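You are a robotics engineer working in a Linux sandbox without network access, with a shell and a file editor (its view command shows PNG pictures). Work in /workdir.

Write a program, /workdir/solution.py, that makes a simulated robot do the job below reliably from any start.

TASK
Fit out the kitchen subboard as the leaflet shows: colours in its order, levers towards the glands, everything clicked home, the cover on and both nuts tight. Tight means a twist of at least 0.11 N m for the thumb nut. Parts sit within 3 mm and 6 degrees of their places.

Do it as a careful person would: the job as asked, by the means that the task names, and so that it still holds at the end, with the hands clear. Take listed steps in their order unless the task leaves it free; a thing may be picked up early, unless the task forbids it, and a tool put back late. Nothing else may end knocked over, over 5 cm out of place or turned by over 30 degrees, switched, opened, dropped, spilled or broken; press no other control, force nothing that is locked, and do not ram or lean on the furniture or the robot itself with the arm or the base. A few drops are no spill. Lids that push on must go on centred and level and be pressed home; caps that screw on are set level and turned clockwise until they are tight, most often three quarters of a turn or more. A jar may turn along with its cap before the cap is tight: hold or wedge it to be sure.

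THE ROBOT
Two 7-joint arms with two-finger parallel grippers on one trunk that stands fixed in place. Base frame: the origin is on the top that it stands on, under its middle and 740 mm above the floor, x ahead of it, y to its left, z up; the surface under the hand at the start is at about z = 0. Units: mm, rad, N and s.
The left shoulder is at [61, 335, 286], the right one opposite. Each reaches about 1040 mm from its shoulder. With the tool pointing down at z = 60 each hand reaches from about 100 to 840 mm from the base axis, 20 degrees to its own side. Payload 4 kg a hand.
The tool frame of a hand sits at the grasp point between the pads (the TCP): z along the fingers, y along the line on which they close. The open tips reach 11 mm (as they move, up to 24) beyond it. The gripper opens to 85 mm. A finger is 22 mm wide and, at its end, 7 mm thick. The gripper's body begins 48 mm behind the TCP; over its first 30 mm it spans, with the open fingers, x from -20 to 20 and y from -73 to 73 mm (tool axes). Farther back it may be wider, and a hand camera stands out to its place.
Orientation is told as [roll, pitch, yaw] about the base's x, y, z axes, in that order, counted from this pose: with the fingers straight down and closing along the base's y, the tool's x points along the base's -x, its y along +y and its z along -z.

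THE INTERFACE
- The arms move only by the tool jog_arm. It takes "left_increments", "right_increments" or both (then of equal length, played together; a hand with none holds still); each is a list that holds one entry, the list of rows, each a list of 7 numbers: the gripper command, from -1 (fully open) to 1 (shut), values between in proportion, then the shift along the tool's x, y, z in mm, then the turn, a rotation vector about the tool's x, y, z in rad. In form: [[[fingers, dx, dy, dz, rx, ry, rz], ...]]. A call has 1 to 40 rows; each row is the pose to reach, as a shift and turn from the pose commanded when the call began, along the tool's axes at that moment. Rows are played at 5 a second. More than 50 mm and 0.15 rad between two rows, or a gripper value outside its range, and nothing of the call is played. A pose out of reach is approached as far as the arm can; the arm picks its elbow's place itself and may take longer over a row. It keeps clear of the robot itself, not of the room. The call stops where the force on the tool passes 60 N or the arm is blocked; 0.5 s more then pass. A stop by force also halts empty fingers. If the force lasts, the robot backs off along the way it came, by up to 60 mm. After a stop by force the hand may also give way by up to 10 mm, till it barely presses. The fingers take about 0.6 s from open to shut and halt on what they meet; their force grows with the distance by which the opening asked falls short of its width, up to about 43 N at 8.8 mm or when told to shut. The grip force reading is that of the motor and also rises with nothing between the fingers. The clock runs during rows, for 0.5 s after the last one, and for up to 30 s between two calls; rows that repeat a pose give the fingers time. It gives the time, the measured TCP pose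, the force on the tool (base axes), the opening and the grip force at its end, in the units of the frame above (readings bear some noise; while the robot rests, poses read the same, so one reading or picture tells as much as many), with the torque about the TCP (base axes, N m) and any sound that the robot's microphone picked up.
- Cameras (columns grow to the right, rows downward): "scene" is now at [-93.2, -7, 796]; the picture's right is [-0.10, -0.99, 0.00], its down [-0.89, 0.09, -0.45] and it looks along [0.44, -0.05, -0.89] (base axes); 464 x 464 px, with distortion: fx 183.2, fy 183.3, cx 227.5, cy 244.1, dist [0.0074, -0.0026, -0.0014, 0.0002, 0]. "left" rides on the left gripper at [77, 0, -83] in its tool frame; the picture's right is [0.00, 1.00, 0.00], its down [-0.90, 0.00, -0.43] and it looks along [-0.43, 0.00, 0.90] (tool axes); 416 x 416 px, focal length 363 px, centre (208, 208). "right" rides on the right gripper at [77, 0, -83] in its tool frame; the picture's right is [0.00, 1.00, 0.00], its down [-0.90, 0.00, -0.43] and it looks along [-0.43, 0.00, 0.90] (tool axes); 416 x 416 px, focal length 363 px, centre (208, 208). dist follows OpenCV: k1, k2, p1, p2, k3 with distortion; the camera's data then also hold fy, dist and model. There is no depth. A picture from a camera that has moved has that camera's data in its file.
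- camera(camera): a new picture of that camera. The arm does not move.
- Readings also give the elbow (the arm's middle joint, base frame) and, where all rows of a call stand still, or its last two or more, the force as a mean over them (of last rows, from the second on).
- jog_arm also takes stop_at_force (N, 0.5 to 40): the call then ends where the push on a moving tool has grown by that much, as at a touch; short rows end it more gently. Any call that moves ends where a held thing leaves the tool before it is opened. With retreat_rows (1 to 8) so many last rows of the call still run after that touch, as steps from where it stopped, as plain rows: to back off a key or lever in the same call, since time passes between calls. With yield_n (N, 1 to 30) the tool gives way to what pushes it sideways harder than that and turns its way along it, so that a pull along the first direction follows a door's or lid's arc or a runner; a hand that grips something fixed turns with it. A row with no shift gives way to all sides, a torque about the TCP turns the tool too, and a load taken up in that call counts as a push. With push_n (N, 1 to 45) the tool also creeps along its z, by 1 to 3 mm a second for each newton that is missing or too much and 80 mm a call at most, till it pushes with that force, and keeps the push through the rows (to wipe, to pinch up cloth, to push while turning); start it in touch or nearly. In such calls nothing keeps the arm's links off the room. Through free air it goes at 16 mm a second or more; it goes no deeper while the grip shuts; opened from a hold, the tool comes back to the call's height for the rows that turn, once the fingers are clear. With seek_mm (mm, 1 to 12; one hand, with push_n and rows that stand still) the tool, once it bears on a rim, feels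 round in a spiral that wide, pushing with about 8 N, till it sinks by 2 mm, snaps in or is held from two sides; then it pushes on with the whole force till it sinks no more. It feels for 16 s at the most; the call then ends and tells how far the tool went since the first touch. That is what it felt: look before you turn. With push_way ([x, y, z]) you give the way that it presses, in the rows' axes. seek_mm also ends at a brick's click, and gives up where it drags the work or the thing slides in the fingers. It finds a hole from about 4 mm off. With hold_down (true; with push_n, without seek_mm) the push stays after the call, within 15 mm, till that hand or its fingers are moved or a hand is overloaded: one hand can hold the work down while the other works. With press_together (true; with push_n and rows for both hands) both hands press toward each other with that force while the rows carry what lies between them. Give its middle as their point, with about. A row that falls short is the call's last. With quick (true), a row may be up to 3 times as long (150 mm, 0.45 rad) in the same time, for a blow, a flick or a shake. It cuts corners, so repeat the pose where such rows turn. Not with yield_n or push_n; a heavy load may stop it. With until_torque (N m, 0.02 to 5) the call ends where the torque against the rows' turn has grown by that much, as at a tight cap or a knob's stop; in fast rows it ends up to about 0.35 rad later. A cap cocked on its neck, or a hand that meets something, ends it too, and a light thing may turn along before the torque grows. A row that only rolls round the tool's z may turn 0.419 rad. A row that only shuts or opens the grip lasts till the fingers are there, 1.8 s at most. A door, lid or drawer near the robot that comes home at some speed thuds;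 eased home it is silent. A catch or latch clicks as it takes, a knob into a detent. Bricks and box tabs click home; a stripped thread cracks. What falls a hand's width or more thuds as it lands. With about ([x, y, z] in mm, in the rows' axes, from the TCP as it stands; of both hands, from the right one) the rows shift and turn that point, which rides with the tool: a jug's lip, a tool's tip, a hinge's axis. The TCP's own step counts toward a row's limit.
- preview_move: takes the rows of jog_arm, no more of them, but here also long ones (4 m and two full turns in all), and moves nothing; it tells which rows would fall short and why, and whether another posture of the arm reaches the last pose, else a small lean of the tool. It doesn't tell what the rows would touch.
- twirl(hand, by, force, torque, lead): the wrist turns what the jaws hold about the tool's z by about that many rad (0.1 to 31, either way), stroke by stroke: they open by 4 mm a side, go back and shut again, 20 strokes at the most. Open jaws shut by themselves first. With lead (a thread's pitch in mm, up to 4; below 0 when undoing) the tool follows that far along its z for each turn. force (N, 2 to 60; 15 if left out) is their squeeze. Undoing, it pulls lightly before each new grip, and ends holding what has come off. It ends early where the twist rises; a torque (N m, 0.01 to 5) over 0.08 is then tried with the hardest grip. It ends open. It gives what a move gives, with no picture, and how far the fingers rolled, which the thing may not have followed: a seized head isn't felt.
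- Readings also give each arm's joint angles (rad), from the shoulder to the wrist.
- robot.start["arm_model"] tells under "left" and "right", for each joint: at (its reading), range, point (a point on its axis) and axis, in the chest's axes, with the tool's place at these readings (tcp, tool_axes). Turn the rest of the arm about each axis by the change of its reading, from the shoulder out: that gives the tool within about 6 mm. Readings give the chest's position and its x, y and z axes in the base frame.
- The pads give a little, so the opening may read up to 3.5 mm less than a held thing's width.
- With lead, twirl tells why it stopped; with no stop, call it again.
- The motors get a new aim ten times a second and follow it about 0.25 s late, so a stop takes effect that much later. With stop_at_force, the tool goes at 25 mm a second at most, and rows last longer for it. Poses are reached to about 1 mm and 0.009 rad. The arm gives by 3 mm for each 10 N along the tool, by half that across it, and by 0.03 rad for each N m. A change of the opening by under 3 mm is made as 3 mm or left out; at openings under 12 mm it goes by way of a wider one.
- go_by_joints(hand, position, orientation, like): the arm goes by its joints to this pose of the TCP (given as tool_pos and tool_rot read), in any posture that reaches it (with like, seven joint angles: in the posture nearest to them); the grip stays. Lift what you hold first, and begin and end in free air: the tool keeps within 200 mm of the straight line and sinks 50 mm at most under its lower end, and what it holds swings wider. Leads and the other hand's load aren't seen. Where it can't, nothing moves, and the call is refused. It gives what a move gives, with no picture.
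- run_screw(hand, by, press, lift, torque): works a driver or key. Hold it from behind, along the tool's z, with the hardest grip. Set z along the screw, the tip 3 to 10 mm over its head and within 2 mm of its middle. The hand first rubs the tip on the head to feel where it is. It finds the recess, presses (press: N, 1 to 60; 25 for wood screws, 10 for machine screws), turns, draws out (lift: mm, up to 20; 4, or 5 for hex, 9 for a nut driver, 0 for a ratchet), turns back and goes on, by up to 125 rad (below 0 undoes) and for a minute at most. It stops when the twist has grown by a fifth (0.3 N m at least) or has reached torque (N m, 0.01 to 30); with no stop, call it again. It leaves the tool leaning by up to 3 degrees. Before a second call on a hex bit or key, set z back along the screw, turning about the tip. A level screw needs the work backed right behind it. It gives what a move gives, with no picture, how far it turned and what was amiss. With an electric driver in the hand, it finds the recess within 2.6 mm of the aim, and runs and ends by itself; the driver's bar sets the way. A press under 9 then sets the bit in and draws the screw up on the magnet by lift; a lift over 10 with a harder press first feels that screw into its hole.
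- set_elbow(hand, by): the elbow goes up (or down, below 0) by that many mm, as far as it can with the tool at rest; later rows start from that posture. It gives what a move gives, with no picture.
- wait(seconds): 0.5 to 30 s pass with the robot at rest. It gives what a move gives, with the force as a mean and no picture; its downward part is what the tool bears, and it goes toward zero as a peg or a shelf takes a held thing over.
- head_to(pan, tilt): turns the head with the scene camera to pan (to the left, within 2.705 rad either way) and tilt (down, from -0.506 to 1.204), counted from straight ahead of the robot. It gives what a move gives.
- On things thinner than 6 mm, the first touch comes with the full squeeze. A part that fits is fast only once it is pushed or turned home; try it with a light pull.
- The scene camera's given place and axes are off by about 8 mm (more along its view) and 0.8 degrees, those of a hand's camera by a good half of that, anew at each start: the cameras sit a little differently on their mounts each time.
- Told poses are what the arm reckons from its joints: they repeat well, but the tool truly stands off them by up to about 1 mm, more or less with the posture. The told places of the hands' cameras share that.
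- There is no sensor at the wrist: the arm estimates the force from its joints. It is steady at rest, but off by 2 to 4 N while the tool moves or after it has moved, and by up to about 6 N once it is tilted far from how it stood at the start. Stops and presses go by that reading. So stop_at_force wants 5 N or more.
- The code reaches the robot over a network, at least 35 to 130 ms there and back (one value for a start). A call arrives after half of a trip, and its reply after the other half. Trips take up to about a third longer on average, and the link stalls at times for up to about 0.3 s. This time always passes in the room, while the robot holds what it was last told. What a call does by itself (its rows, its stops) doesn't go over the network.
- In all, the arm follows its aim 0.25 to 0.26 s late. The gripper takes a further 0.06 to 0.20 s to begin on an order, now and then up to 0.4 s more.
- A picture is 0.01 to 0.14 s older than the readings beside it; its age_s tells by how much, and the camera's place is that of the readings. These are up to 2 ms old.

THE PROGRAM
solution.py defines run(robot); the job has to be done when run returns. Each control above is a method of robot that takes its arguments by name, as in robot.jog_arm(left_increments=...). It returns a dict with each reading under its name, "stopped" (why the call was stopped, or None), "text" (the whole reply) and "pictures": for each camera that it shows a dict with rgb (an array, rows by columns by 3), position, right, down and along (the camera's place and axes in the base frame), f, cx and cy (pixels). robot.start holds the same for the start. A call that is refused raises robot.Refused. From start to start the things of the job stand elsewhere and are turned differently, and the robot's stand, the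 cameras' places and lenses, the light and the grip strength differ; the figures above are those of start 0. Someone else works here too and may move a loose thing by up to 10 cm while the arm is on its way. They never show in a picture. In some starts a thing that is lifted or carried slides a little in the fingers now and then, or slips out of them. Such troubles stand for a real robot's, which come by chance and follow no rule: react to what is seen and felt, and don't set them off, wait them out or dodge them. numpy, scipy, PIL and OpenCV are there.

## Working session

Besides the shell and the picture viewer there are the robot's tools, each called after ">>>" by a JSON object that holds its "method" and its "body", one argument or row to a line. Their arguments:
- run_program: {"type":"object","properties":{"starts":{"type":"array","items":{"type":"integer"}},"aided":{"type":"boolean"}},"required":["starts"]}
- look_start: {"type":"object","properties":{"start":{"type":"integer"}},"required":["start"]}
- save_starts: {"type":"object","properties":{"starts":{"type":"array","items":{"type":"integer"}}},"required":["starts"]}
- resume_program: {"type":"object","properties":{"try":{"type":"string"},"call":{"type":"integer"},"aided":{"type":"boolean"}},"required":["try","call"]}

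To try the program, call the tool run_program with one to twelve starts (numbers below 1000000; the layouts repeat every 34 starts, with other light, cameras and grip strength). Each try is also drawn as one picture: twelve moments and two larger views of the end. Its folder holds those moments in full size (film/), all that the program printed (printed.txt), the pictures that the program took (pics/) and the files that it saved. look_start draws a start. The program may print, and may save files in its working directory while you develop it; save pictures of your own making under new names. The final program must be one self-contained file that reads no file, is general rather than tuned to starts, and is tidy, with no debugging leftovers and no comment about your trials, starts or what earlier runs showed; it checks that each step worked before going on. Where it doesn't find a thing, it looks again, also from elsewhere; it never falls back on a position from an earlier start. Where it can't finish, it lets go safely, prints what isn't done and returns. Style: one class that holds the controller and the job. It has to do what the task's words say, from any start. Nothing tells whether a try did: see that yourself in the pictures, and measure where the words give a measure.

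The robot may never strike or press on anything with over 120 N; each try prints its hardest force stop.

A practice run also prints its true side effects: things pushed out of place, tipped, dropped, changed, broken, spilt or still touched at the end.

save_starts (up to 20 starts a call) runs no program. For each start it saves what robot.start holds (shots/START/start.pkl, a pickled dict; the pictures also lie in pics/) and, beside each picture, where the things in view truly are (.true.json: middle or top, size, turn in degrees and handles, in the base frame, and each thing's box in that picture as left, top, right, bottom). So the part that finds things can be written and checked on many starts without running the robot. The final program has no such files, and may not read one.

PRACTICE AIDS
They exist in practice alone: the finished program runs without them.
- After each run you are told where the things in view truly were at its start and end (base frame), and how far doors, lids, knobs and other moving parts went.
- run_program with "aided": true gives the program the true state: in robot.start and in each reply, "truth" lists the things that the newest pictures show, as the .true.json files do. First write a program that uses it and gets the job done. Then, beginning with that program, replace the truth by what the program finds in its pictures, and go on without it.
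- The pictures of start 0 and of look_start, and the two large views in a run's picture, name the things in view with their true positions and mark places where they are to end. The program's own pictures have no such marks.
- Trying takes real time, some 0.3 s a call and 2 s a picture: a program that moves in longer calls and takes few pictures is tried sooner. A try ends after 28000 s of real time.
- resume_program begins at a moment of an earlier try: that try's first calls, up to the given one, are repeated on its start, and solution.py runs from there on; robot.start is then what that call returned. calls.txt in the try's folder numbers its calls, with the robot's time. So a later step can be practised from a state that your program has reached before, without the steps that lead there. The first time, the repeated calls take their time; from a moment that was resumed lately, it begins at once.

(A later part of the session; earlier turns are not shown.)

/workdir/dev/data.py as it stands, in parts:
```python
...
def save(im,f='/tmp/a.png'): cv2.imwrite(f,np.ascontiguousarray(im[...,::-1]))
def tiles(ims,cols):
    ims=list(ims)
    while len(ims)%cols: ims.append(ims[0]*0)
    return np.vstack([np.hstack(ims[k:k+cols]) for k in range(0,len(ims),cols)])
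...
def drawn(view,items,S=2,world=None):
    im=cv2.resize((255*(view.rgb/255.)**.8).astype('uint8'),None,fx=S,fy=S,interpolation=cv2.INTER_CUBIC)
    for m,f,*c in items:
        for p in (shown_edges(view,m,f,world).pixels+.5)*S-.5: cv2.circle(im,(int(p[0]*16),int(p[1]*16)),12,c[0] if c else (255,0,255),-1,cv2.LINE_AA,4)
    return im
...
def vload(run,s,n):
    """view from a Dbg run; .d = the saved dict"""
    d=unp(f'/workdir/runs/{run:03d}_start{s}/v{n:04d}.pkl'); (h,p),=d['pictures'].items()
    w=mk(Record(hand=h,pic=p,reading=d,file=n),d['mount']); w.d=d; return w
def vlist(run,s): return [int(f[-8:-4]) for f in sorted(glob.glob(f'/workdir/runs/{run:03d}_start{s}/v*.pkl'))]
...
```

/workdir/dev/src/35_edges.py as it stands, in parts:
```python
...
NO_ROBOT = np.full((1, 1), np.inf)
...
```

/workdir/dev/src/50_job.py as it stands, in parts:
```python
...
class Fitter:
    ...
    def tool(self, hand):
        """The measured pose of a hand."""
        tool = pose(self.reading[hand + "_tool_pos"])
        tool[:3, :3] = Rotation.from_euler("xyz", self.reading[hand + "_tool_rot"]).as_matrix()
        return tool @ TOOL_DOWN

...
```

```bash
cd /workdir; cat dev/src/40_parts.py dev/src/42_strays.py; cat dev/sum.sh dev/at.sh dev/ed.py
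```

```text
TABLE_CHROMA, GREY_CHROMA = (0.21, -0.31), (-0.19, 0.28)
# By paint: hue in degrees, saturation and lightness, then the spreads along, across and in lightness.
PALETTE = {TABLE: (-56, 0.34, -0.2, 0.05, 0.035, 0.5), WHITE: (-56, 0.02, 0.6, 0.06, 0.04, 0.3),
           GREY: (-56, 0.0, -0.1, 0.06, 0.04, 0.3), DARK: (-56, 0.03, -0.85, 0.08, 0.05, 0.35),
           BRASS: (-75, 0.65, -0.2, 0.15, 0.06, 0.45), RED: (-2, 0.85, -0.3, 0.25, 0.1, 0.5),
           GREEN: (-144, 0.7, -0.2, 0.2, 0.1, 0.5), BLUE: (124, 0.6, -0.1, 0.15, 0.1, 0.5),
           YELLOW: (-84, 0.85, 0.2, 0.3, 0.07, 0.45), ORANGE: (-56, 0.75, 0.1, 0.2, 0.07, 0.45)}
ALIKE = {WHITE: {WHITE: 1, GREY: 0.7}, GREY: {GREY: 1, WHITE: 0.6, DARK: 0.7}, DARK: {DARK: 1, GREY: 0.7},
         BRASS: {BRASS: 1, YELLOW: 1, ORANGE: 0.5}, YELLOW: {YELLOW: 1, BRASS: 1, ORANGE: 0.7},
         STEEL: {WHITE: 1, GREY: 1, BRASS: 0.7, YELLOW: 0.7, DARK: 0.4}}


def tones_of(view, enclosure):
    """How much redder, bluer and lighter than grey each pixel is; the table is the reference."""
    logs = np.log(cv2.GaussianBlur(np.float32(view.rgb), (0, 0), 0.6) + 8)
    image = np.dstack([logs[..., 0] - logs[..., 1], logs[..., 2] - logs[..., 1], logs.mean(2)])
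    points = moved(enclosure, grid(np.arange(*TABLE_X, 6), np.arange(*TABLE_Y, 6), [0]))
    samples = looked_up(image, projected(view, points[in_sight(view, points)]))
    reference = np.float32([*TABLE_CHROMA, np.median(image[..., 2]) - 0.2])
    for reach in (0.17, 0.1, 0.06):
        near = np.linalg.norm(samples[:, :2] - reference[:2], axis=1) < reach
        if near.sum() > 60:
            reference = np.median(samples[near], 0)
    return image - reference - np.float32([*GREY_CHROMA, 0])


def paint_chances(tones):
    """For each paint, how well each pixel agrees with it."""
    red, blue, light = np.moveaxis(tones, 2, 0)
    odds = {}
    for paint, (hue, saturation, lightness, *spreads) in PALETTE.items():
        cosine, sine = math.cos(math.radians(hue)), math.sin(math.radians(hue))
        offsets = (cosine * red + sine * blue - saturation, cosine * blue - sine * red, light - lightness)
        squared = sum((offset / spread) ** 2 for offset, spread in zip(offsets, spreads))
        odds[paint] = (4 if paint == TABLE else 1) / math.prod(spreads) / (1 + squared / 6) ** 5
    total = sum(odds.values())
    return {paint: sum(share * odds[other] for other, share in ALIKE.get(paint, {paint: 1}).items()) / total
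            for paint in (*odds, STEEL)}


def prepare(view, enclosure):
    """Adds the maps that matching needs to a view; what it doesn't show counts as undecided."""
    hidden = view.robot < view.camera[2, 3] - 80
    hidden[[0, -1]] = hidden[:, [0, -1]] = True
    view.tones = tones_of(view, enclosure)
    view.chances = {paint: np.where(hidden, 0.5, chance) for paint, chance in paint_chances(view.tones).items()}
    view.hidden = hidden


def resting(model, up):
    """The pose of a model that lies on the table, over the origin, with one of its axes up."""
    axis = np.cross(up, Z) + 1e-9 * Y
    frame = turned(axis / np.linalg.norm(axis), math.acos(up[2])) @ pose(-model.middle)
    return pose(-moved(frame, model.outline)[:, 2].min() * Z) @ frame


def template_of(model, up):
    """What shows of a resting model from above, set out round a key spot of one paint."""
    frame, step = resting(model, up), model.spacing / 2
    steps = np.arange(-model.radius - 2, model.radius + 2, step)
    above = grid(steps, steps, [200])
    distance, paints, _ = cast(placed(frame, model.body), above, -Z)
    tops, paints = above - distance[:, None] * Z, paints.reshape(len(steps), -1)
    depth = sum(step * cv2.distanceTransform(np.uint8(paints == paint), cv2.DIST_L2, 5)
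                for paint in np.unique(paints) if paint not in (TABLE, OTHER)).ravel()
    paints = paints.ravel()
    tinted = depth * (paints == TINT)
    rim = 0 < tinted.max() < 2.4
    key = np.argmax(depth + (0 if rim else 2 * tinted))
    deep = (depth > 2.4) | rim & (tinted == tinted.max())
    patches = {paint: np.random.default_rng(0).permutation(tops[deep & (paints == paint)])[:40]
               for paint in np.unique(paints[deep])}
    sky = Record(camera=pose(3000 * Z) @ TOOL_DOWN, focal=np.full(2, 3000.0), centre=np.full(2, 500.0),
                 size=np.full(2, 1000), robot=NO_ROBOT)
    edges = shown_edges(sky, model, frame)
    some = slice(None, None, len(edges.points) // 70 + 1)
    shift = pose(tops[key] * (-1, -1, 0))
    half_turn = model.folds > 1 and abs(up[2]) == 1
    sides = model.high - model.low
    usual = up[2] == 1 or up[2] == 0 and abs(up) @ sides == min(sides)
    return Record(model=model, frame=shift @ frame, paint=paints[key], height=tops[key, 2], radius=depth[key], rim=rim,
                  patches={paint: moved(shift, points) for paint, points in patches.items()},
                  edges=moved(shift @ frame, edges.points[some]), edge_count=len(edges.points),
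                  usual=1.0 if usual else 0.8,
                  ways=np.c_[edges.normals[some, ::-1], np.zeros(len(edges.normals[some]))],
                  yaws=np.arange(0, math.tau / (model.folds if half_turn else 1), min(0.2, 5 / model.radius)))


TEMPLATES = [template_of(model, up) for model in KINDS for up in model.ups]


def chances_of(view, template, paint):
    """How well each pixel agrees with a paint of a template. A narrow rim may look dark in the shade."""
    if paint != TINT:
        return view.chances[paint]
    return np.max([view.chances[tint] for tint in template.model.tints] + [0.7 * template.rim * view.chances[DARK]], 0)


def proposals(view, responses, template, allowed, world):
    """Scores and poses at which a template's paints and edges match a view.

    allowed tells which of some points may belong to the thing.
    """
    model = template.model
    scale = view.focal[0] / max(view.camera[2, 3] - template.height, 100)
    size, stride = max(2, round(template.radius * scale)), max(2, round(1.3 * model.spacing * scale))
    keyed = cv2.blur(chances_of(view, template, template.paint), (size, size))[::stride, ::stride] > 0.55
    rays = rays_through(view, np.argwhere(keyed)[:, ::-1] * stride)
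    rays = rays[rays[:, 2] < -0.6]
    seeds = view.camera[:3, 3] + rays * (template.height - view.camera[2, 3]) / rays[:, 2:]
    seeds = seeds[allowed(seeds)]
    seeds = seeds[in_sight(view, seeds, world) & (gaps(world, seeds, 3) > 2)]
    places = np.c_[np.repeat(seeds[:, :2], len(template.yaws), 0), np.tile(template.yaws, len(seeds))]
    scores = np.ones(len(places))
    for paint, points in template.patches.items():
        pixels = laid_out(view, points[:12], places)
        scores *= (0.1 + looked_up(chances_of(view, template, paint), pixels).mean(1)) ** (1 / len(template.patches))
    keep = np.argsort(-scores + 0.02 * np.sin(np.arange(len(scores))))[:4000]
    keep = keep[scores[keep] > 0.55]
    places, scores = places[keep], scores[keep]
    pixels = laid_out(view, template.edges, places)
    along = laid_out(view, template.edges + template.ways, places) - pixels
    shown = looked_up(responses, pixels, edge_bin(along[..., ::-1] * (-1, 1)))
    scores *= shown.mean(1)
    found = []
    while len(found) < 12 and scores.max(initial=0) > 0.5:
        best = scores.argmax()
        found.append((scores[best], on_table(places[best]) @ template.frame))
        scores[np.linalg.norm(places[:, :2] - places[best, :2], axis=1) < 0.4 * model.radius] = 0
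    return found


def tint_of(model, redness, blueness):
    """The one of a model's tints that comes nearest to a colour."""
    if DARK in model.tints:
        return RED if redness + 0.6 * blueness > 0.25 else DARK
    hue = math.atan2(blueness, redness)
    return min(model.tints, key=lambda tint: abs(wrapped(math.radians(PALETTE[tint][0]) - hue)))


def likeness(views, template, frame, world):
    """How well a pose agrees with the pictures, from 0 to 1, and the tint that they show.

    Its edges and paints count, that there is nothing unexplained just outside its outline, and
    that no picture shows the bare table in its place.
    """
    model, carried = template.model, frame @ inverse(template.frame)
    everything = joined([placed(frame, model.body), world])
    total, weights, missing, tones = 0.0, 0.0, 0.0, []
    for view in views:
        tops = {paint: moved(carried, points) for paint, points in template.patches.items()}
        tops = {paint: projected(view, points[in_sight(view, points, everything)]) for paint, points in tops.items()}
        tops = {paint: pixels for paint, pixels in tops.items() if len(pixels) > len(template.patches[paint]) / 4}
        if not tops:
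            continue
        edges = matched_edges(view, model, frame, 2, world)
        weight = len(edges.points) / template.edge_count * 300 / math.dist(view.camera[:3, 3], frame[:3, 3])
        agreement = 1.0
        for paint, pixels in tops.items():
            behind = cast(world, view.camera[:3, 3], rays_through(view, pixels))[1]
            anyway = (behind == paint) | (behind == WHITE) & (paint == GREY)
            chances = looked_up(chances_of(view, template, paint), pixels) * np.where(anyway, 0.4, 1)
            agreement *= (0.1 + 0.9 * chances.mean()) ** (1 / len(tops))
        ring = (edges.pixels + 3 * edges.outward[:, None] * edges.normals)[edges.outward != 0]
        ring = ring[cast(everything, view.camera[:3, 3], rays_through(view, ring), 1.0)[0] > 1e5]
        bare = (looked_up(view.chances[TABLE], ring).sum() + 2) / (len(ring) + 2.5)
        total += weight * support(edges) * agreement * (0.3 + 0.7 * bare)
        weights += weight
        missing = max(missing, looked_up(view.chances[TABLE], np.vstack(list(tops.values()))).mean())
        if TINT in tops:
            clear = np.max([looked_up(view.chances[tint], tops[TINT]) for tint in model.tints], 0) > 0.4
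            tones.extend(looked_up(view.tones, tops[TINT][clear]))
    tint = tint_of(model, *np.median(tones, 0)[:2]) if len(tones) > 2 else None
    return total / (weights + 0.15) * min(1, 1.15 - missing), tint


def sighting(views, template, frame, world):
    """A thing fitted to the views that show it best."""
    marks = moved(frame @ inverse(template.frame), np.vstack([points[:8] for points in template.patches.values()]))
    rays = [view.camera[:3, 3] - marks.mean(0) for view in views]
    merits = [in_sight(view, marks, world).mean() * ray[2] / (ray @ ray) for view, ray in zip(views, rays)]
    views = [views[k] for k in np.argsort(merits)[::-1][:5] if merits[k] > 0.25 * max(merits)]
    score, tint = 0.0, None
    if views:
        frame = fitted(views[:3], template.model, frame, world=world)
        if gaps(world, moved(frame, template.model.outline), 1).min() > -1.5:
            score, tint = likeness(views, template, frame, world)
    return Record(shape=template.model, template=template, pose=frame, tint=tint,
                  score=score * template.usual, fresh=True, inspected=False, stray=False)


def as_lying(part, frame):
    """A part that was set down in a resting pose, as a thing on the map."""
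    ways = [(frame @ turn, template) for turn in part.shape.symmetries for template in TEMPLATES
            if template.model is part.shape]
    frame, template = max(ways, key=lambda way: way[0][2, :3] @ way[1].frame[2, :3])
    return Record(shape=part.shape, tint=part.tint, pose=frame, template=template, score=1.0, inspected=True,
                  stray=False)


def sits_right(views, part, world):
    """Whether pictures show a part in its pose, the right way round and in its colour."""
    model, template, scores = part.shape, template_of(part.shape, Z), []
    for turn in (0, math.pi):
        start = part.pose @ turned(Z, turn)
        frame = fitted(views, model, start, (2.5, 1.5, 1, 0.6), SEATED, world)
        (score, tint), (distance, angle) = likeness(views, template, frame, world), apart(frame, start)
        scores.append(score * (distance < 3.5 and angle < 0.1 and tint in (None, part.tint)))
    return scores[0] > 0.25 and (model.folds > 1 or scores[0] > scores[1])


def middle_of(thing):
    return moved(thing.pose, thing.shape.middle)


def overlap(first, second):
    """Whether one of two things on the table would lie in, on or under the other."""
    if math.dist(middle_of(first), middle_of(second)) > first.shape.radius + second.shape.radius:
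        return False
    return any(heights(placed(one.pose, one.shape.body), 
                       moved(two.pose, np.vstack([two.shape.outline, two.shape.body.centres])), -1.0).any()
               for one, two in ((first, second), (second, first)))


def is_gone(view, thing, world):
    """Whether a view shows the bare table where a thing should be."""
    tops = moved(thing.pose @ inverse(thing.template.frame), np.vstack(list(thing.template.patches.values())))
    shown = tops[in_sight(view, tops, world)]
    return len(shown) > len(tops) / 2 and looked_up(view.chances[TABLE], projected(view, shown)).mean() > 0.65


def alike(first, second, distance):
    """Whether two guesses are much the same."""
    return (first.template is second.template and math.dist(first.pose[:3, 3], second.pose[:3, 3]) < distance
            and min(apart(first.pose @ turn, second.pose)[1] for turn in first.shape.symmetries) < 0.2)


def sightings(views, world, allowed, expected, least=0.33):
    """The things that the last of some views shows besides a known body.

    Of two that would overlap, an expected one and a larger one have the better claim.
    """
    view = views[-1]
    responses = edge_responses(view, round(max(2, 2 * view.focal[0] / view.camera[2, 3])))
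    responses[view.hidden] = 0.5
    guesses = [Record(shape=thing.shape, template=thing.template, pose=thing.pose, promise=0.9, trust=1.2)
               for thing in expected]
    guesses += [Record(shape=template.model, template=template, pose=frame, promise=score * template.usual, trust=1.0)
                for template in TEMPLATES for score, frame in proposals(view, responses, template, allowed, world)]
    tried, candidates = [], []
    for guess in sorted(guesses, key=lambda item: -item.promise - 9 * item.trust):
        sure = [item for item in candidates if item.score > 0.4]
        if len(tried) < 150 and not any(alike(guess, other, 4) for other in tried) and (guess.trust > 1 or not any(
                alike(guess, item, 4) or item.promise > guess.promise + 0.2 and overlap(item, guess) for item in sure)):
            tried.append(guess)
            candidates.append(Record(**vars(guess) | vars(sighting(views, guess.template, guess.pose, world))))
    accepted = []
    while candidates := [item for item in candidates if item.score > least / 2]:
        candidates.sort(key=lambda item: (item.score * item.trust > least, item.score * item.trust * item.shape.radius ** 0.15))
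        best, stale = candidates[-1], [item for item in candidates if not item.fresh]
        if not best.fresh or best.score * best.trust <= least and stale:
            vars(stale[-1]).update(vars(sighting(views, stale[-1].template, stale[-1].pose, world)))
        elif best.score * best.trust <= least:
            break
        else:
            accepted.append(best)
            world = joined([world, placed(best.pose, best.shape.body)])
            candidates = [item for item in candidates[:-1] if not overlap(item, best)]
            for item in candidates:
                item.fresh &= math.dist(item.pose[:3, 3], best.pose[:3, 3]) > best.shape.radius + 110
    return accepted


CELL, CELLS, LAYERS = 3, 134, 44


def from_above(view, corner, paints, world):
    """A view laid flat on the table, a pixel to the mm.

    For each pixel: its sharp edge as a vector of twice the angle, how well it agrees with a plain face
    of one of some paints, and how high its ray meets a known body.
    """
    steps = np.arange(-200, CELL * CELLS + 200)
    points = corner + grid(steps, steps, [0]).reshape(len(steps), len(steps), 3)
    pixels = np.float32(projected(view, points))
    depth = looked_up(np.minimum(view.robot, depth_map(view, world, -1)), pixels)
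    known = view.camera[2, 3] * (1 - depth / np.linalg.norm(points - view.camera[:3, 3], axis=2))
    image = cv2.GaussianBlur(cv2.remap(view.colours, pixels, None, cv2.INTER_CUBIC), (0, 0), 0.6)
    dx, dy = (cv2.Sobel(image, cv2.CV_32F, k, 1 - k, scale=1 / 8) / (image[..., :1] + 30) for k in (0, 1))
    edges = ((dx + 1j * dy) ** 2).sum(2)
    strength = np.sqrt(abs(edges))
    sharp = np.clip((strength - cv2.morphologyEx(strength, cv2.MORPH_OPEN, np.ones((4, 4)))) / 0.035 - 0.15, 0, 1)
    edges *= sharp / (abs(edges) + 1e-9)
    plain = looked_up(np.max([view.chances[paint] for paint in paints], 0), pixels) * (1 - cv2.blur(sharp, (3, 3)))
    return np.float32(np.dstack([edges.real, edges.imag, plain, np.where(within(view, pixels, 2), known, 1000)]))


def volumes_of(views, corner, paints, world):
    """For each cell of a box on the table, how well the views agree on an edge of each direction, then on
    a plain face of one of some paints, and last whether the cell is free; from 0 to 6."""
    flats, layers = [from_above(view, corner, paints, world) for view in views], []
    turns = np.exp(-1j * math.tau * np.arange(EDGE_BINS) / EDGE_BINS)
    for level in np.arange(0, CELL * LAYERS, CELL / 2):
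        total, count = 0, 0.3
        for view, flat in zip(views, flats):
            scale = view.camera[2, 3] / max(view.camera[2, 3] - level, 1)
            shift = (1 - scale) * (view.camera[1::-1, 3] - corner[1::-1]) + 200
            layer = cv2.warpAffine(flat, np.c_[scale * np.eye(2), shift], (CELL * CELLS,) * 2,
                                   flags=cv2.WARP_INVERSE_MAP | cv2.INTER_LINEAR, borderValue=(0, 0, 0, 1000))
            seen = layer[..., 3:] < level + 4
            total, count = total + layer[..., :3] * seen, count + seen
        mean = np.float32(total / np.maximum(count, 2.5))
        channels = [mean[..., :2] @ np.float32([turn.real, -turn.imag]) / 0.45 - 0.6 for turn in turns]
        layers.append([cv2.dilate(channel, np.ones((5, 5)))[::CELL, ::CELL] for channel in channels]
                      + [1.5 * mean[::CELL, ::CELL, 2] ** 2])
    volumes = maximum_filter1d(np.array(layers), 5, 0)[::2].transpose(1, 2, 3, 0)
    cells = corner + CELL * grid(np.arange(CELLS), np.arange(CELLS), np.arange(LAYERS))
    room = np.concatenate([gaps(world, some, 5) for some in np.array_split(cells, 40)])
    volumes = np.vstack([volumes.reshape(len(volumes), -1) * np.where(room > 3.5, 1, 0.3 * (room > -2)), room > -2])
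    return np.uint8(6 * np.clip(volumes, 0, 1) + 0.5)


def leaning_ups(model):
    """The directions in a model that may point up when it lies askew."""
    if model is NUT:
        return [np.array([math.sin(angle), 0, math.cos(angle)]) for angle in np.linspace(0, math.pi, 13)]
    slopes = np.tan(np.arange(-4, 5) * min(math.pi / 16, 11 / model.radius))
    faces = [(0, 1)] if model is COVER else [(0, 1), (0, -1), (1, 1), (2, 1)]
    faces += [(1, -1), (2, -1)] * (model.folds == 1)
    return [side * np.roll(up, turn) / np.linalg.norm(up) for turn, side in faces for up in grid(slopes, slopes, [1])
            if turn or model.folds == 1 or tuple(up[:2]) >= (0, 0)]


def stray_guesses(views, middle, model, tint, world):
    """Scores and poses of any tilt and height at which a model matches some views near a place, best first."""
    corner = (middle - CELL * CELLS / 2) * (1, 1, 0)
    paints = {WHITE} if model.radius > 50 else {tint if paint == TINT else paint for paint in model.body.paints}
    volumes = volumes_of(views, corner, paints - {OTHER, STEEL}, world)
    strides, guesses = np.array([CELLS * LAYERS, LAYERS, 1]), []
    margin = math.ceil(2 * model.radius / CELL + 1) * strides.sum()
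    volumes, size = np.pad(volumes, ((0, 0), (margin, margin))), volumes.shape[1]
    for up in leaning_ups(model):
        template = template_of(model, up)
        some = np.linspace(0, len(template.edges) - 1, 28).astype(int)
        faces = np.resize(max(template.patches.values(), key=len, default=template.edges), (8, 3))
        outline = moved(template.frame, 0.9 * (model.outline - model.middle) + model.middle)
        feet = outline[(outline @ grid((-1, 1), (-1, 1), [-2]).T).argmax(0)]
        points = np.vstack([template.edges[some], faces, feet])
        levels = np.tile(np.arange(LAYERS) * CELL < CELL * LAYERS - points[:, 2].max(), CELLS ** 2)
        for yaw in template.yaws:
            turn = turned(Z, yaw)
            bins = edge_bin(moved(turn, template.ways[some])[:, 1::-1] * (-1, 1))
            scores = np.zeros(size, np.uint8)
            for channel, start in zip([*bins, *[-2] * 8, *[-1] * 4], np.int64(moved(turn, points) / CELL + 1000.5) @ strides):
                start += margin - 1000 * strides.sum()
                scores += volumes[channel, start:start + size]
            scores *= levels
            best = scores.argmax()
            place = corner + CELL * np.array(np.unravel_index(best, (CELLS, CELLS, LAYERS)))
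            guesses.append((scores[best] / 240, pose(place) @ turn @ template.frame))
    return sorted(guesses, key=lambda guess: -guess[0])


def is_refuted(views, thing, world):
    """Whether several views have a thing's place in sight and don't show it lying so."""
    points = moved(thing.pose, thing.shape.outline)
    views = [view for view in views if in_sight(view, points, world).mean() > 0.6]
    return len(views) > 2 and likeness(views, thing.template, thing.pose, world)[0] < 0.15


def strays_in(views, middle, part, world):
    """The poses of any tilt and height in which a part may lie near a place, the likeliest first."""
    model, tried, things = part.shape, [], []

    def distinct(frame, other):
        return (math.dist(moved(frame, model.middle), moved(other, model.middle)) > 12
                or min(apart(frame @ turn, other)[1] for turn in model.symmetries) > 0.35)

    for promise, frame in stray_guesses(views, middle, model, part.tint, world)[:1500]:
        if len(tried) < 60 and all(distinct(frame, other) for other in tried):
            tried.append(frame)
            frame = fitted(views, model, frame, (5, 3.5, 2.5, 1.5, 1), TUMBLED, world)
            gap = gaps(world, moved(frame, np.vstack([model.edges[0], model.body.centres])), 12).min()
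            template = template_of(model, frame[2, :3])
            score, tint = likeness(views, template, frame, world)
            score *= promise * math.exp(-(max(abs(gap) - 1.5, 0) / 3) ** 2) * (1 if tint in (None, part.tint) else 0.6)
            things.append(Record(shape=model, tint=part.tint, template=template, pose=frame, score=score,
                                 inspected=score > 0.25, stray=True))
    return sorted(things, key=lambda thing: -thing.score)


#!/bin/bash
# sum.sh run [starts]
r=$(printf %03d $1); shift
for d in $(if [ $# -gt 0 ]; then for s in "$@"; do echo /workdir/runs/${r}_start$s; done; else ls -d /workdir/runs/${r}_start*; fi); do echo "== $d" | sed 's/.*runs.//'
awk '/^ATTEMPT/{c=$3; st=$5} /^ PICK/{p=$0} /^TROUBLE/{sub(/ PICK /,"",p); print c, "s" st, substr($0,9), "|", substr(p,1,120); p=""} /^Traceback/{t=1} t{print} /REFUSED/&&!/go_by/{print c, $0} /^FOUND|^VERIFY|NOT DROPPED/{print "  ", substr($0,1,220)} /^SURVEY/{ if ($0 !~ /missing \[\]/ || $4>30) print }' $d/log.txt | sed -e 's/\.0\b//g' -e 's/, /,/g' -e 's/-0\([],]\)/0\1/g' -e 's/missing \[\]//' -e 's/\(\[[-0-9]*\)\.[0-9]\(,[-0-9]*\)\.[0-9]/\1\2/g'; done
#!/bin/bash
# at.sh run start call [n attempts]
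awk -v c=$3 -v n=${4:-1} '/^ATTEMPT/{ if (on) k++; if ($3==c && !on) {on=1}; if (on && k>=n) exit } on' /workdir/runs/$(printf %03d $1)_start$2/log.txt | sed -e 's/\.0\b//g' -e "s/{'stop_at_force': \([0-9]*\)}/saf\1/" -e "s/ {'dq': [0-9.]*}//" -e 's/stopped=stopped in row.*/STOP/' -e 's/, /,/g' -e 's/-0\([],]\)/0\1/g' -e 's/  */ /g' | cut -c1-${W:-150}
def sub(f,a,b):
    f='/workdir/dev/src/'+f if '/' not in f else f
    s=open(f).read(); assert s.count(a)==1,(f,s.count(a),a); open(f,'w').write(s.replace(a,b))
def body(f,start,end,new):
    f='/workdir/dev/src/'+f
    s=open(f).read(); assert s.count(start)==1,(s.count(start),start); i=s.index(start); j=s.index(end,i+1) if end else len(s); open(f,'w').write(s[:i]+new+s[j:])
```

```bash
cd /workdir; dev/sum.sh 19 13 15 18 | cut -c1-200; W=160 dev/at.sh 19 15 458 1 | head -70
```

```text
019_start13
64 s0 the fingers missed the blue bar | left blue bar@[507,0,10.4] yaw150 up[0,0,1] s1.00 w14 tilt 0>0 cost 12 open 30 SEAT
   FOUND 1 views ['blue bar@[417,0,10.6] yaw153 up[0,0,1] s0.59'] 
99 s1 the green bar slipped out | left green bar@[553,713,7] yaw58 up[0,1,0] s0.66 w21 tilt 0>0 cost 33 open 37 to [513,-48,9]
   FOUND 2 views ['green bar@[553,-149,7] yaw14 up[0,1,0] s0.47'] 
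199 s4 the gland couldn't be taken as planned | right gland@[158,262,9.9] yaw130 up[0,0,1] s0.72 w11 tilt 7>7 cost 7 open 27 SEAT
335 s10 the blue breaker didn't go in | left blue breaker@[270,703,37.9] yaw-89 up[0,0,1] s0.60 w45 tilt 0>0 cost 11 open 61 SEAT
   FOUND 1 views ['blue breaker@[525,-8,8.8] yaw73 up[-1,0,0] s0.69'] 
519 s14 the yellow breaker slipped out | left yellow breaker@[420,537,38] yaw-69 up[0,0,1] s0.53 w45 tilt 0>0 cost 11 open 61 SEAT
   FOUND 1 views ['yellow breaker@[475,398,8.8] yaw92 up[1,0,0] s0.63'] 
531 s14 the yellow breaker didn't go in | left yellow breaker@[208,625,38.1] yaw-116 up[0,0,1] s0.60 w45 tilt 0>0 cost 11 open 61 SEAT
   FOUND 1 views ['yellow breaker@[535,7,8.8] yaw-150 up[-1,0,0] s0.65'] 
706 s16 the fingers missed the end bracket | left end bracket@[436,772,4.9] yaw54 up[1,0,0] s0.62 w34 tilt 0>0 cost 37 open 50 to [499,-24,7]
   FOUND 1 views ['end bracket@[436,771,5] yaw97 up[1,0,0] s0.64'] 
720 s16 the fingers missed the end bracket | left end bracket@[436,771,5] yaw97 up[1,0,0] s0.64 w34 tilt 0>0 cost 35 open 50 to [499,-24,7]
   FOUND 1 views ['end bracket@[434,768,5] yaw-124 up[1,0,0] s0.66'] 
   VERIFY 785 end bracket True 1
019_start15
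222 s6 the hand was held up on its way | left red module@[543.7,288,17.8] yaw-168 up[1,0,0] s0.69 w45 tilt 37>52 cost 48 open 61 to [588,199,3.
   FOUND 1 views ['red module@[557,341,17.8] yaw-101 up[1,0,0] s0.66'] 
458 s15 the yellow breaker has slid in the fingers | right yellow breaker@[394,271,38] yaw-94 up[0,0,1] s0.61 w45 tilt 0>0 cost 12 open 61 SEAT
458 s15 no room to set a part down was found | 
458 s15 no room to set a part down was found | 
458 s15 no room to set a part down was found | 
458 s15 no room to set a part down was found | 
   FOUND 8 views ['yellow breaker@[326,-227,35.1] yaw-91 up[-1,0,0] s0.35 STRAY'] 
   FOUND 1 views ['yellow breaker@[347.9,200,38] yaw150 up[0,0,1] s0.55'] 
   VERIFY 606 end bracket True 2
019_start18
207 s5 the gland didn't go in | left gland@[434,-117,9.8] yaw-16 up[0,0,1] s0.69 w11 tilt 3>3 cost 10 open 27 SEAT
   FOUND 1 views ['gland@[467,40,10] yaw120 up[0,0,1] s0.47'] 
352 s7 the hand was held up on its way | left black module@[428,319,16.9] yaw-150 up[1,0,0] s1.00 w45 tilt 45>45 cost 50 open 61 to [588,200,
   FOUND 1 views ['black module@[519,315,17.8] yaw97 up[1,0,0] s0.68'] 
487 s12 the blue breaker couldn't be taken as planned | right blue breaker@[199.2,251,38] yaw-95 up[0,0,1] s0.51 w45 tilt 3>3 cost 11 open 61 SEAT
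549 s15 the yellow breaker didn't go in | right yellow breaker@[286,300,37.9] yaw-81 up[0,0,1] s0.42 w45 tilt 0>0 cost 11 open 61 SEAT
   FOUND 1 views ['yellow breaker@[337,182,8.8] yaw-33 up[-1,0,0] s0.54'] 
651 s16 the fingers missed the end bracket | right end bracket@[469,190,4.8] yaw144 up[1,0,0] s0.62 w34 tilt 0>0 cost 104 open 50 to [268,177,6
   FOUND 1 views ['end bracket@[467,193,5] yaw-22 up[1,0,0] s0.56'] 
   VERIFY 716 end bracket True 1
ATTEMPT call 458 step 15 yellow breaker t1017 cpu 141
 PICK right yellow breaker@[394.2,271.8,38] yaw-94 up[0,0,1] s0.61 w45 tilt 0>0 cost 12 open 61 SEAT
 459 t1022 r go_ -> [393.7,267.1,127] F [-2,0,0] w 84.8
 460 picture right
 again yellow breaker@[394.5,271.4,38] yaw-94 up[0,0,1] s0.61 shift [0.3,-0.4,0]
 461 t1024 r jog 2r [0,0,0] -> [393.9,266.9,127.2] F [-2,0,0] w 60.8
 462 t1027 r jog 5r [-0.1,0.5,53.9] saf10 -> [394.4,267.3,73.1] F [-2,-1,1] w 60.8
 463 t1029 r jog 2r [0,0,0] -> [394.4,267.2,73.5] F [-2,-1,0] w 44.9
 464 picture right
 truth-est (tool) [1,0.2,0.4] tilt 0 est 0
 measure shift [-0.27,0,0] turn [0,0,0] support 0.56
 465 t1031 r jog 7r [-0.2,-0.1,-104.9] -> [394.1,266.8,178] F [-1,0,0] w 44.9
 466 t1036 r go_ -> [326.8,-207.1,178.5] F [-1,0,-1] w 44.9
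 467 picture right
 measure shift [6.87,-0.05,13.79] turn [0,-21.4,0] support 0.34
 enclosure [-0.31,0.46,0] [0,0,0.01]
 468 t1042 r jog 7r [-22.8,0.2,84.3] saf10 -> [326.5,-230.4,93.8] F [0,-1,1] w 44.9
 469 picture right
 measure shift [0,0,0] turn [0,0,0] support 0.32
 enclosure [0.02,0.25,0.01] [0,0,0.01]
 settle [2.8,-0.7,-0.4] [0,0,0.1]
 470 t1043 r jog 2r [2.8,0.6,0.7] saf10 -> [326.8,-228,94.2] F [-1,-5,1] w 44.9
 settle [0.9,-0.6,-0.2] [-0.2,-0.4,-0.1]
 471 t1044 r jog 2r [0.4,0.3,0.1] saf10 -> [326.9,-228,94.2] F [-2,-7,-1] w 44.9
 472 t1045 r jog 2r [-3.5,0.1,9.4] saf7 -> [328.1,-228.1,85] F [0,-7,2] w 44.9
 over [0.63,0.89,-1.24] [0,-0.1,0.3]
 over [1.04,0.88,-1.24] [0,-0.1,0.3]
 473 t1050 r jog 21r [0,0,0] {'push_n': 45} -> [327.2,-229.3,73.6] F [-6,-12,46] w 44.9
 474 t1052 r jog 7r [-1.2,0,2.8] -> [327.5,-229.8,73.5] F [-7,-12,51] w 44.9
 475 t1053 r jog 2r [6.9,0,-16.4] -> [327.2,-227.4,74.4] F [-3,-7,0] w 44.9
 over [0.35,0.2,-11.84] [0.1,-0.1,0.1]
 476 t1054 r jog 2r [7.2,0,-18.5] -> [327.3,-227.6,94.3] F [-3,-5,-2] w 44.9
 477 picture right
 measure shift [0.58,0.03,-1.05] turn [0,-0.6,0] support 0.21
 enclosure [-0.28,0.2,0.02] [0,0,-0.01]
 478 t1056 r jog 2r [-4.5,-0.4,10.7] saf7 -> [327.2,-228.4,83] F [-2,-6,2] w 44.9
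 over [0.44,-0.11,-1.7] [-0.3,0.1,0]
 over [0.85,-0.12,-1.7] [-0.3,0.1,0]
 479 t1060 r jog 21r [0,0,0] {'push_n': 45} -> [326.6,-230,73.6] F [-3,-12,40] w 44.9
 480 t1062 r jog 7r [-1.2,0,2.8] -> [327,-230.7,73.6] F [-7,-14,50] w 44.9
 481 t1063 r jog 2r [6.8,0,-16] -> [327.2,-228.1,74] F [-1,-8,1] w 44.9
 over [0.95,0.3,-10.84] [0,-0.2,-0.1]
 482 t1064 r jog 2r [7,0,-17.5] -> [326.7,-228,92.1] F [-1,-5,-4] w 44.9
 483 picture right
 measure shift [0,0,0] turn [0,0,0] support 0.23
 enclosure [0.01,0.13,0.01] [0,0,0]
 settle [-0.9,-0.1,-0.8] [0,-0.3,-0.1]
 484 t1066 r jog 2r [-1,0.2,-1.1] saf10 -> [326.8,-228.5,92.9] F [0,-4,-3] w 44.9
 settle [-1.2,0.1,0.3] [0.2,0.2,0.1]
 485 t1067 r jog 2r [-0.9,0.1,-0.2] saf10 -> [326.7,-228.8,93.3] F [0,-2,-3] w 44.9
 486 t1069 r jog 2r [-4,0.1,9.4] saf7 -> [328,-228.4,82.9] F [-2,-4,0] w 44.9
 over [-1.14,0.66,-1.76] [-0.4,0.1,-0.2]
 over [0.47,0.66,-1.76] [-0.4,0.1,-0.2]
 487 t1073 r jog 21r [0,0,0] {'push_n': 45} -> [327.3,-230.7,73.5] F [-9,-12,44] w 44.9
 488 t1075 r jog 7r [-1.2,0,2.8] -> [327.3,-231.6,73.5] F [-8,-14,56] w 44.9
 489 t1076 r jog 2r [7.8,0,-17.8] -> [327.4,-228.6,74.6] F [-2,-4,-2] w 44.9
 over [0.61,0.24,-10.03] [-0.2,0.2,0]
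 490 t1077 r jog 2r [6.8,-0.1,-16.7] -> [328.5,-228,92.7] F [-1,-4,-2] w 44.9
 491 picture right
 measure shift [0,0,0] turn [0,0,0] support 0.22
 enclosure [-0.27,0.03,0] [0,0,0.01]
 settle [1.2,1.4,0] [-0.1,0.1,0.2]
 492 t1079 r jog 2r [1.2,-1.7,0.5] saf10 -> [327.7,-228.2,93.5] F [0,-5,-2] w 44.9
 settle [1.6,1.3,0.8] [0.3,0,-0.2]
 493 t1080 r jog 2r [1.1,-0.9,1.3] saf10 -> [327.8,-227.8,93.2] F [1,-9,2] w 44.9
 494 t1081 r jog 2r [-3.5,-0.3,9.5] saf7 -> [326.4,-227.8,82.9] F [-1,-9,3] w 44.9
 over [1.73,-0.43,-2.04] [0,-0.4,0.1]
 over [0.94,-0.43,-2.04] [0,-0.4,0.1]
 495 t1086 r jog 21r [0,0,0] {'push_n': 45} -> [326.6,-229.2,73.8] F [-1,-10,42] w 44.9
 496 t1088 r jog 7r [-1.2,0,2.8] -> [326.7,-229.7,73.7] F [0,-13,52] w 44.9
```

```bash
cd /workdir; for d in runs/018_start* runs/019_start*; do awk -v d=$d '/^ATTEMPT/{c=$3; nm=$6" "$7} /measure shift/{ gsub(/[][,]/,""); s=sqrt($3*$3+$4*$4+$5*$5); t=sqrt($7*$7+$8*$8+$9*$9); if (s>1.5||t>1.5) print d, c, nm, $3,$4,$5,"turn",$8,"sup",$11, prev } /truth-est/{prev=$3 $4 $5} /picture/{prev=""} /^TROUBLE/{if ($0 ~ /go in|slid/) print d, c, "   ", $0}' $d/log.txt; done | sed 's/runs\///'
```

```text
018_start12 190 gland t462 -1.57 0.02 0.23 turn -3.9 sup 0.48 [-2.0,-0.2,0.2]
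018_start2 73 blue bar -0.4 0.04 2.33 turn -0.3 sup 0.59 [2.4,0.1,-1.2]
018_start2 262 black module -0.16 0.21 1.39 turn -1.6 sup 0.54 [0.5,0.3,0.2]
018_start2 433 blue breaker 0.15 0.05 3.91 turn 0.1 sup 0.4 [1.3,0.1,-0.6]
018_start7 64 blue bar -0.79 0.02 1.89 turn -7.9 sup 0.56 
018_start7 64     TROUBLE the blue bar has slid in the fingers
018_start7 312 black module 2.2 -0.06 3.01 turn 1.5 sup 0.42 [-0.3,0.3,0.8]
018_start7 356 green breaker 0.23 -0.05 5.09 turn 0.1 sup 0.5 [-0.5,-0.2,-0.6]
018_start7 599 cover t1352 3.11 0.06 2.7 turn -0.4 sup 0.52 [-4.1,1.4,4.5]
018_start7 599 cover t1352 -3.3 -0.12 2.04 turn -0.1 sup 0.53 [-0.3,0.3,-0.4]
018_start8 127 blue bar 0.25 -0.13 0.59 turn -1.6 sup 0.62 [-0.9,0.3,2.1]
019_start10 384 black module 0.1 -0.01 6.17 turn 0.2 sup 0.5 [0.0,1.0,-0.0]
019_start10 579 orange breaker 2.17 0.0 3.4 turn 3.4 sup 0.47 [-0.3,0.5,0.0]
019_start10 579     TROUBLE the orange breaker has slid in the fingers
019_start10 717 cover t1656 -4.87 -0.42 4.62 turn 0.2 sup 0.62 [3.1,-0.2,2.2]
019_start10 717 cover t1656 2.13 0.49 0.18 turn -0.8 sup 0.61 [1.8,0.2,0.5]
019_start13 269 black module 2.45 0.05 3.24 turn 1.4 sup 0.48 [-0.4,0.5,0.1]
019_start13 335 blue breaker 7.3 0.01 12.52 turn -21.5 sup 0.27 
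019_start13 335     TROUBLE the blue breaker didn't go in
019_start13 531 yellow breaker 6.56 -0.12 14.73 turn -22.1 sup 0.28 
019_start13 531 yellow breaker 5.36 0.08 -6.75 turn 0.6 sup 0.43 
019_start13 531 yellow breaker 13.34 -0.2 11.23 turn 1.7 sup 0.53 [-1.0,0.1,0.8]
019_start13 531 yellow breaker -3.58 -0.06 3.56 turn 3.6 sup 0.22 
019_start13 531     TROUBLE the yellow breaker didn't go in
019_start13 730 end bracket 0.63 -0.04 2.59 turn 1.0 sup 0.3 [-0.2,-0.1,0.9]
019_start14 267 red module -0.36 -0.07 2.37 turn 3.8 sup 0.64 [-0.3,-0.2,1.0]
019_start14 546 yellow breaker 0.0 -0.0 2.61 turn -0.3 sup 0.49 [0.1,-0.3,-0.3]
019_start14 568 yellow breaker 8.1 -0.02 13.89 turn -20.7 sup 0.13 
019_start14 568 yellow breaker -8.05 0.01 -13.94 turn 20.7 sup 0.45 [-0.0,-0.8,0.4]
019_start14 644 end bracket -0.26 -0.03 3.67 turn -1.1 sup 0.44 [0.6,0.3,0.1]
019_start14 671 cover t1582 1.92 -0.32 5.11 turn 0.6 sup 0.34 [-4.8,-0.0,0.5]
019_start15 458 yellow breaker 6.87 -0.05 13.79 turn -21.4 sup 0.34 
019_start15 458 yellow breaker -10.06 0.07 -15.39 turn 16.3 sup 0.22 [4.1,-0.2,-0.2]
019_start15 458     TROUBLE the yellow breaker has slid in the fingers
019_start18 207     TROUBLE the gland didn't go in
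019_start18 549 yellow breaker 8.33 0.04 13.4 turn -21.3 sup 0.18 
019_start18 549     TROUBLE the yellow breaker didn't go in
019_start40 539 yellow breaker 9.22 0.09 6.51 turn -22.4 sup 0.29 [-9.2,-0.5,-6.4]
019_start40 539     TROUBLE the yellow breaker didn't go in
019_start42 72 blue bar -0.09 0.04 1.08 turn -1.7 sup 0.72 [0.2,-0.4,-0.4]
019_start42 425 black module 0.15 -0.01 4.35 turn 0.3 sup 0.29 [0.3,0.4,0.1]
```

```bash
cd /workdir; cat dev/data.py; cat dev/t_slides.py
```

```text
import pickle,glob,json,os,sys,time
for _f in sorted(glob.glob('/workdir/dev/src/*.py')): exec(compile(open(_f).read(),_f,'exec'),globals())
np.set_printoptions(precision=2,suppress=True,linewidth=170)
STARTS=(1,2,5,6,8,9,10,12,13,15,17,18)
def load(s,run='013'):
    D=f'/workdir/runs/{run}_start{s}'; sc=pickle.load(open(D+'/scene.pkl','rb')); V=[];T={}
    for f in sorted(glob.glob(D+'/v*.pkl')):
        d=pickle.load(open(f,'rb')); (h,p),=d['pictures'].items()
        for t in d.get('truth',[]): T[(t['name'],tuple(t['centre']))]=t
        V.append(Record(hand=h,pic=p,reading=d,kind=f[-7:-4],file=f))
    return sc,V,list(T.values())
def save(im,f='/tmp/a.png'): cv2.imwrite(f,np.ascontiguousarray(im[...,::-1]))
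def tiles(ims,cols):
    ims=list(ims)
    while len(ims)%cols: ims.append(ims[0]*0)
    return np.vstack([np.hstack(ims[k:k+cols]) for k in range(0,len(ims),cols)])
def tool_of(r,h):
    tool=pose(r[h+'_tool_pos']);tool[:3,:3]=Rotation.from_euler('xyz',r[h+'_tool_rot']).as_matrix();return tool@TOOL_DOWN
def mk(v,mount=None,bias=np.zeros(3)):
    w=view_of(v.pic); w.tool=pose(bias)@tool_of(v.reading,v.hand); w.hand=v.hand; w.file=v.file
    w.mount=inverse(w.tool)@w.camera if mount is None else mount
    w.camera=w.tool@w.mount; w.colours=np.float32(w.rgb)@OPPONENTS.T
    bodies=[TRUNK]
    for h in SHOULDERS:
        t=tool_of(v.reading,h); hm=hand_model(round(min(85,v.reading[h+'_gripper_width'])))
        el=np.array(v.reading[h+'_elbow']); wr=t[:3,3]-HAND_LENGTH*t[:3,2]
        bodies+=[beam(SHOULDERS[h],el,55),beam(el,wr,50),placed(t,hm.fingers if h==v.hand else hm.body)]
    w.robot=depth_map(w,joined(bodies),3)
    return w
def drawn(view,items,S=2,world=None):
    im=cv2.resize((255*(view.rgb/255.)**.8).astype('uint8'),None,fx=S,fy=S,interpolation=cv2.INTER_CUBIC)
    for m,f,*c in items:
        for p in (shown_edges(view,m,f,world).pixels+.5)*S-.5: cv2.circle(im,(int(p[0]*16),int(p[1]*16)),12,c[0] if c else (255,0,255),-1,cv2.LINE_AA,4)
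    return im
NAMES={'cable gland':(GLAND,None),'board cover':(COVER,None),'red main switch':(MODULE,RED),'black safety module':(MODULE,DARK),'green breaker':(BREAKER,GREEN),'blue breaker':(BREAKER,BLUE),'orange breaker':(BREAKER,ORANGE),'yellow breaker':(BREAKER,YELLOW),'end bracket':(BRACKET,None),'blue neutral bar':(BAR,BLUE),'green earth bar':(BAR,GREEN),'thumb nut':(NUT,None)}
def scene(s):
    f='/tmp/scene%d.pk'%s
    if os.path.exists(f): return pickle.load(open(f,'rb'))
    sc,V,T=load(s); cal=pickle.load(open('/workdir/dev/cal.pk','rb'))[s]
    W=[mk(v,cal[v.hand][0]) for v in V]
    for w,v in zip(W,V): w.kind=v.kind
    r=(cal['left'][1],sc['leaf'],W,T); pickle.dump(r,open(f,'wb')); return r
BYNAME={m.name:m for m in KINDS}
def crop(w,items,c,half=40,S=400):
    p=np.clip(projected(w,np.array(c,float)).astype(int),half,415-half); k=S/(2*half)
    im=cv2.resize((255*(w.rgb/255.)**.7).astype('uint8')[p[1]-half:p[1]+half,p[0]-half:p[0]+half],(S,S),interpolation=cv2.INTER_CUBIC)
    for m,f in items:
        for q in (shown_edges(w,m,f).pixels+.5-(p-half))*k-.5: cv2.circle(im,(int(q[0]*16),int(q[1]*16)),14,(255,0,255),-1,cv2.LINE_AA,4)
    return im
def bestviews(W,c,n,world=None):
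    c=np.array(c,float); return sorted([w for w in W if in_sight(w,c[None],world)[0] and within(w,projected(w,c),25)],key=lambda w:math.dist(w.camera[:3,3],c))[:n]
STATICS = [ENCLOSURE, LEAFLET, *KINDS, *TEMPLATES]
class Un(pickle.Unpickler):
    def persistent_load(self, k): return STATICS[k]
def unp(f): return Un(open(f,'rb')).load()
def vload(run,s,n):
    """view from a Dbg run; .d = the saved dict"""
    d=unp(f'/workdir/runs/{run:03d}_start{s}/v{n:04d}.pkl'); (h,p),=d['pictures'].items()
    w=mk(Record(hand=h,pic=p,reading=d,file=n),d['mount']); w.d=d; return w
def vlist(run,s): return [int(f[-8:-4]) for f in sorted(glob.glob(f'/workdir/runs/{run:03d}_start{s}/v*.pkl'))]
class Fake:
    class Refused(Exception): pass
def state(run,s,n):
    f=Fitter.__new__(Fitter); f.robot=Fake(); vars(f).update(unp(f'/workdir/runs/{run:03d}_start{s}/state{n:04d}.pkl')); return f
def of_view(w):
    f=Fitter.__new__(Fitter); f.enclosure,f.leaflet,f.loose,f.seated,f.last_seen=w.d['enc'],w.d['leaf'],w.d['loose'],w.d['seated'],[]; return f
def r1(v, n=1): return np.round(np.array(v, float), n).tolist()
def told(t):
    m = middle_of(t); return f"{name_of(t)}@{r1(m)} yaw{math.degrees(math.atan2(t.pose[1,0],t.pose[0,0])):.0f} up{r1(t.pose[2,:3],0)} s{getattr(t,'score',0):.2f}"
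from data import *
import re
# for each held picture: true centre in tool frame relative to the grasp-time model
for run in map(int,sys.argv[1:]):
  for D in sorted(glob.glob(f'/workdir/runs/{run:03d}_start*')):
    s=int(D.split('start')[1]); L=open(D+'/log.txt').read().split('\n'); first=None; out=[]
    picks=set(); last=0
    for l in L:
        if l.startswith('ATTEMPT'): picks.add(int(l.split()[2]))
    cur=None
    for n in vlist(run,s):
        d=unp(D+f'/v{n:04d}.pkl'); h=d['held']
        if not h: first=None; continue
        (hand,p),=d['pictures'].items(); tool=tool_of(d,hand)
        if first is None: first=h.pose
        m=moved(tool@first,h.shape.middle)
        for t in d.get('truth') or []:
            if math.dist(t['centre'],m)<16 and NAMES.get(t['name'],(0,))[0] is h.shape:
                e=(np.array(t['centre'])-m)@tool[:3,:3]; tl=math.degrees(math.acos(min(1,abs((tool@first)[2,2])))); dt=min(abs(t['tilt']-tl),abs(180-t['tilt']-tl))
                if np.linalg.norm(e[[0,2]])>1.9 or dt>2.2: print(f'{run}:{s}:{n}',name_of(h),'w',h.width,'true-nominal',r1(e),'tilt',t['tilt'],round(tl),'gravity(tool)',r1(-tool[2,:3],1))
```

```bash
cd /workdir/dev; export OMP_NUM_THREADS=1; cat > t_false.py <<'E'
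from data import *
ims=[]
for run,s,a in [(19,15,458),(19,14,568),(19,40,539),(19,13,335)]:
    ns=[n for n in vlist(run,s) if n>a][:4]; ws=[vload(run,s,n) for n in ns]; ws=[w for w in ws if w.d['held']]
    h0=ws[1].d['held']; print(run,s,[w.file for w in ws])
    for k,w in enumerate(ws[:2]):
        w.robot=NO_ROBOT
        ims.append(drawn(w,[(h0.looks,w.tool@h0.pose)],1))
save(tiles(ims,4))
E
python3 t_false.py
```

```text
19 15 [464, 467, 469]
19 14 [575, 579, 581]
19 40 [545, 548, 550]
19 13 [341, 345, 347]
```

View /tmp/a.png

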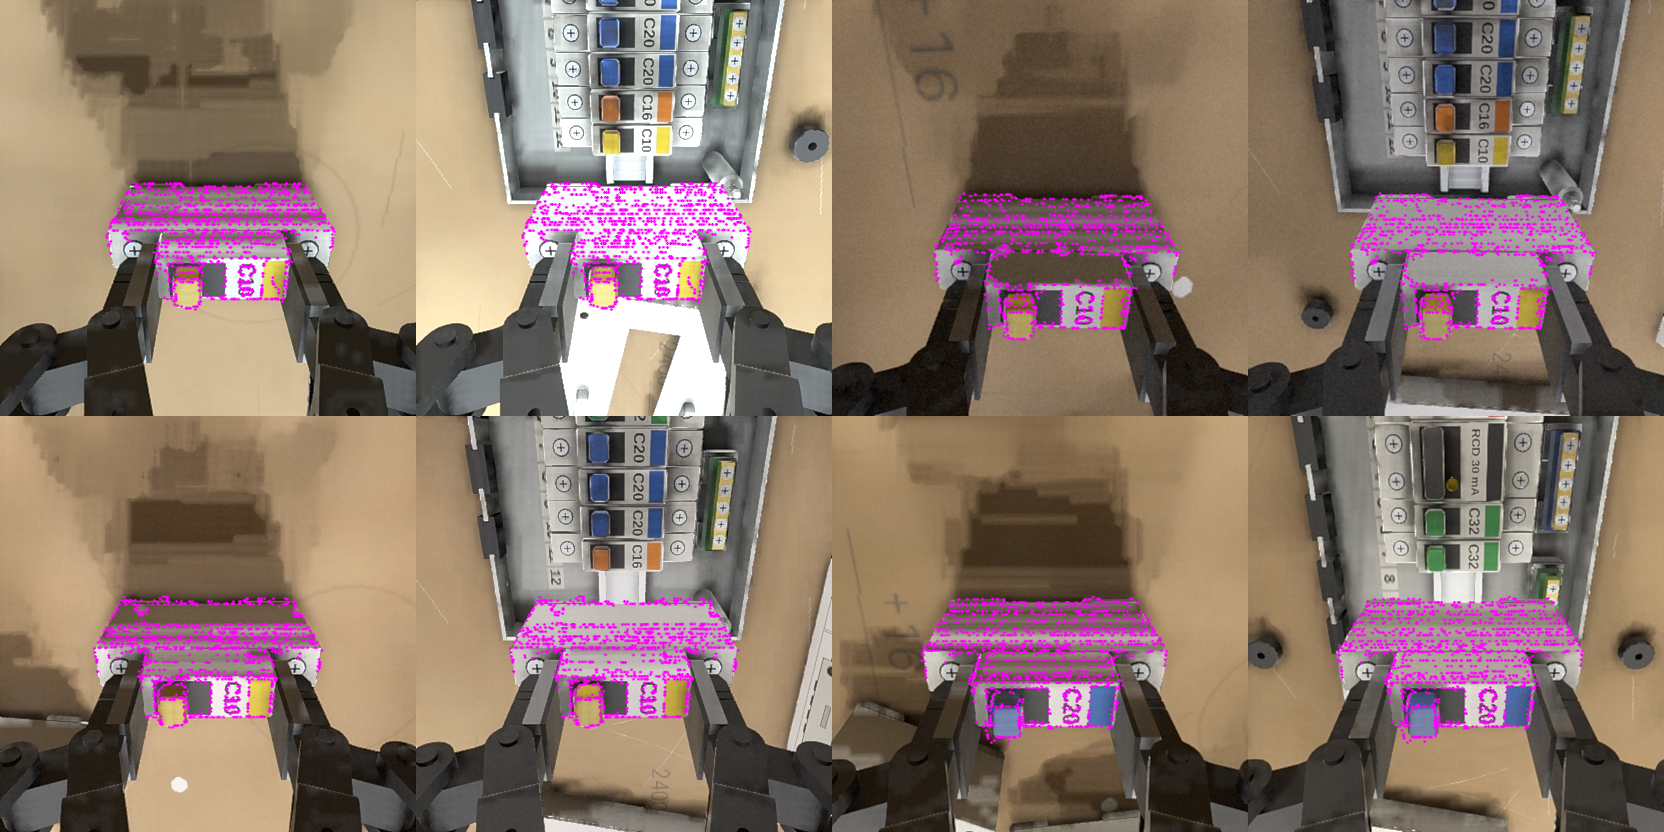

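```bash
cd /workdir/dev; cat t_held.py; ls /workdir/runs | sed 's/_start.*//' | uniq -c | tail -8
```

```text
from data import *
ims=[]
for a in sys.argv[1:]:
    r,s,n=map(int,a.split(':')); w=vload(r,s,n); h=w.d['held']; fr=w.tool@h.pose
    half=int(h.shape.radius*2.6+30) if h.shape is not COVER else 207; half=min(half,207)
    ims+=[crop(w,[],moved(fr,h.shape.middle),half),crop(w,[(h.shape,fr)],moved(fr,h.shape.middle),half)]
save(tiles(ims,4))
      4 012
     12 013
      6 014
      6 015
      4 016
     10 017
      6 018
      8 019
```

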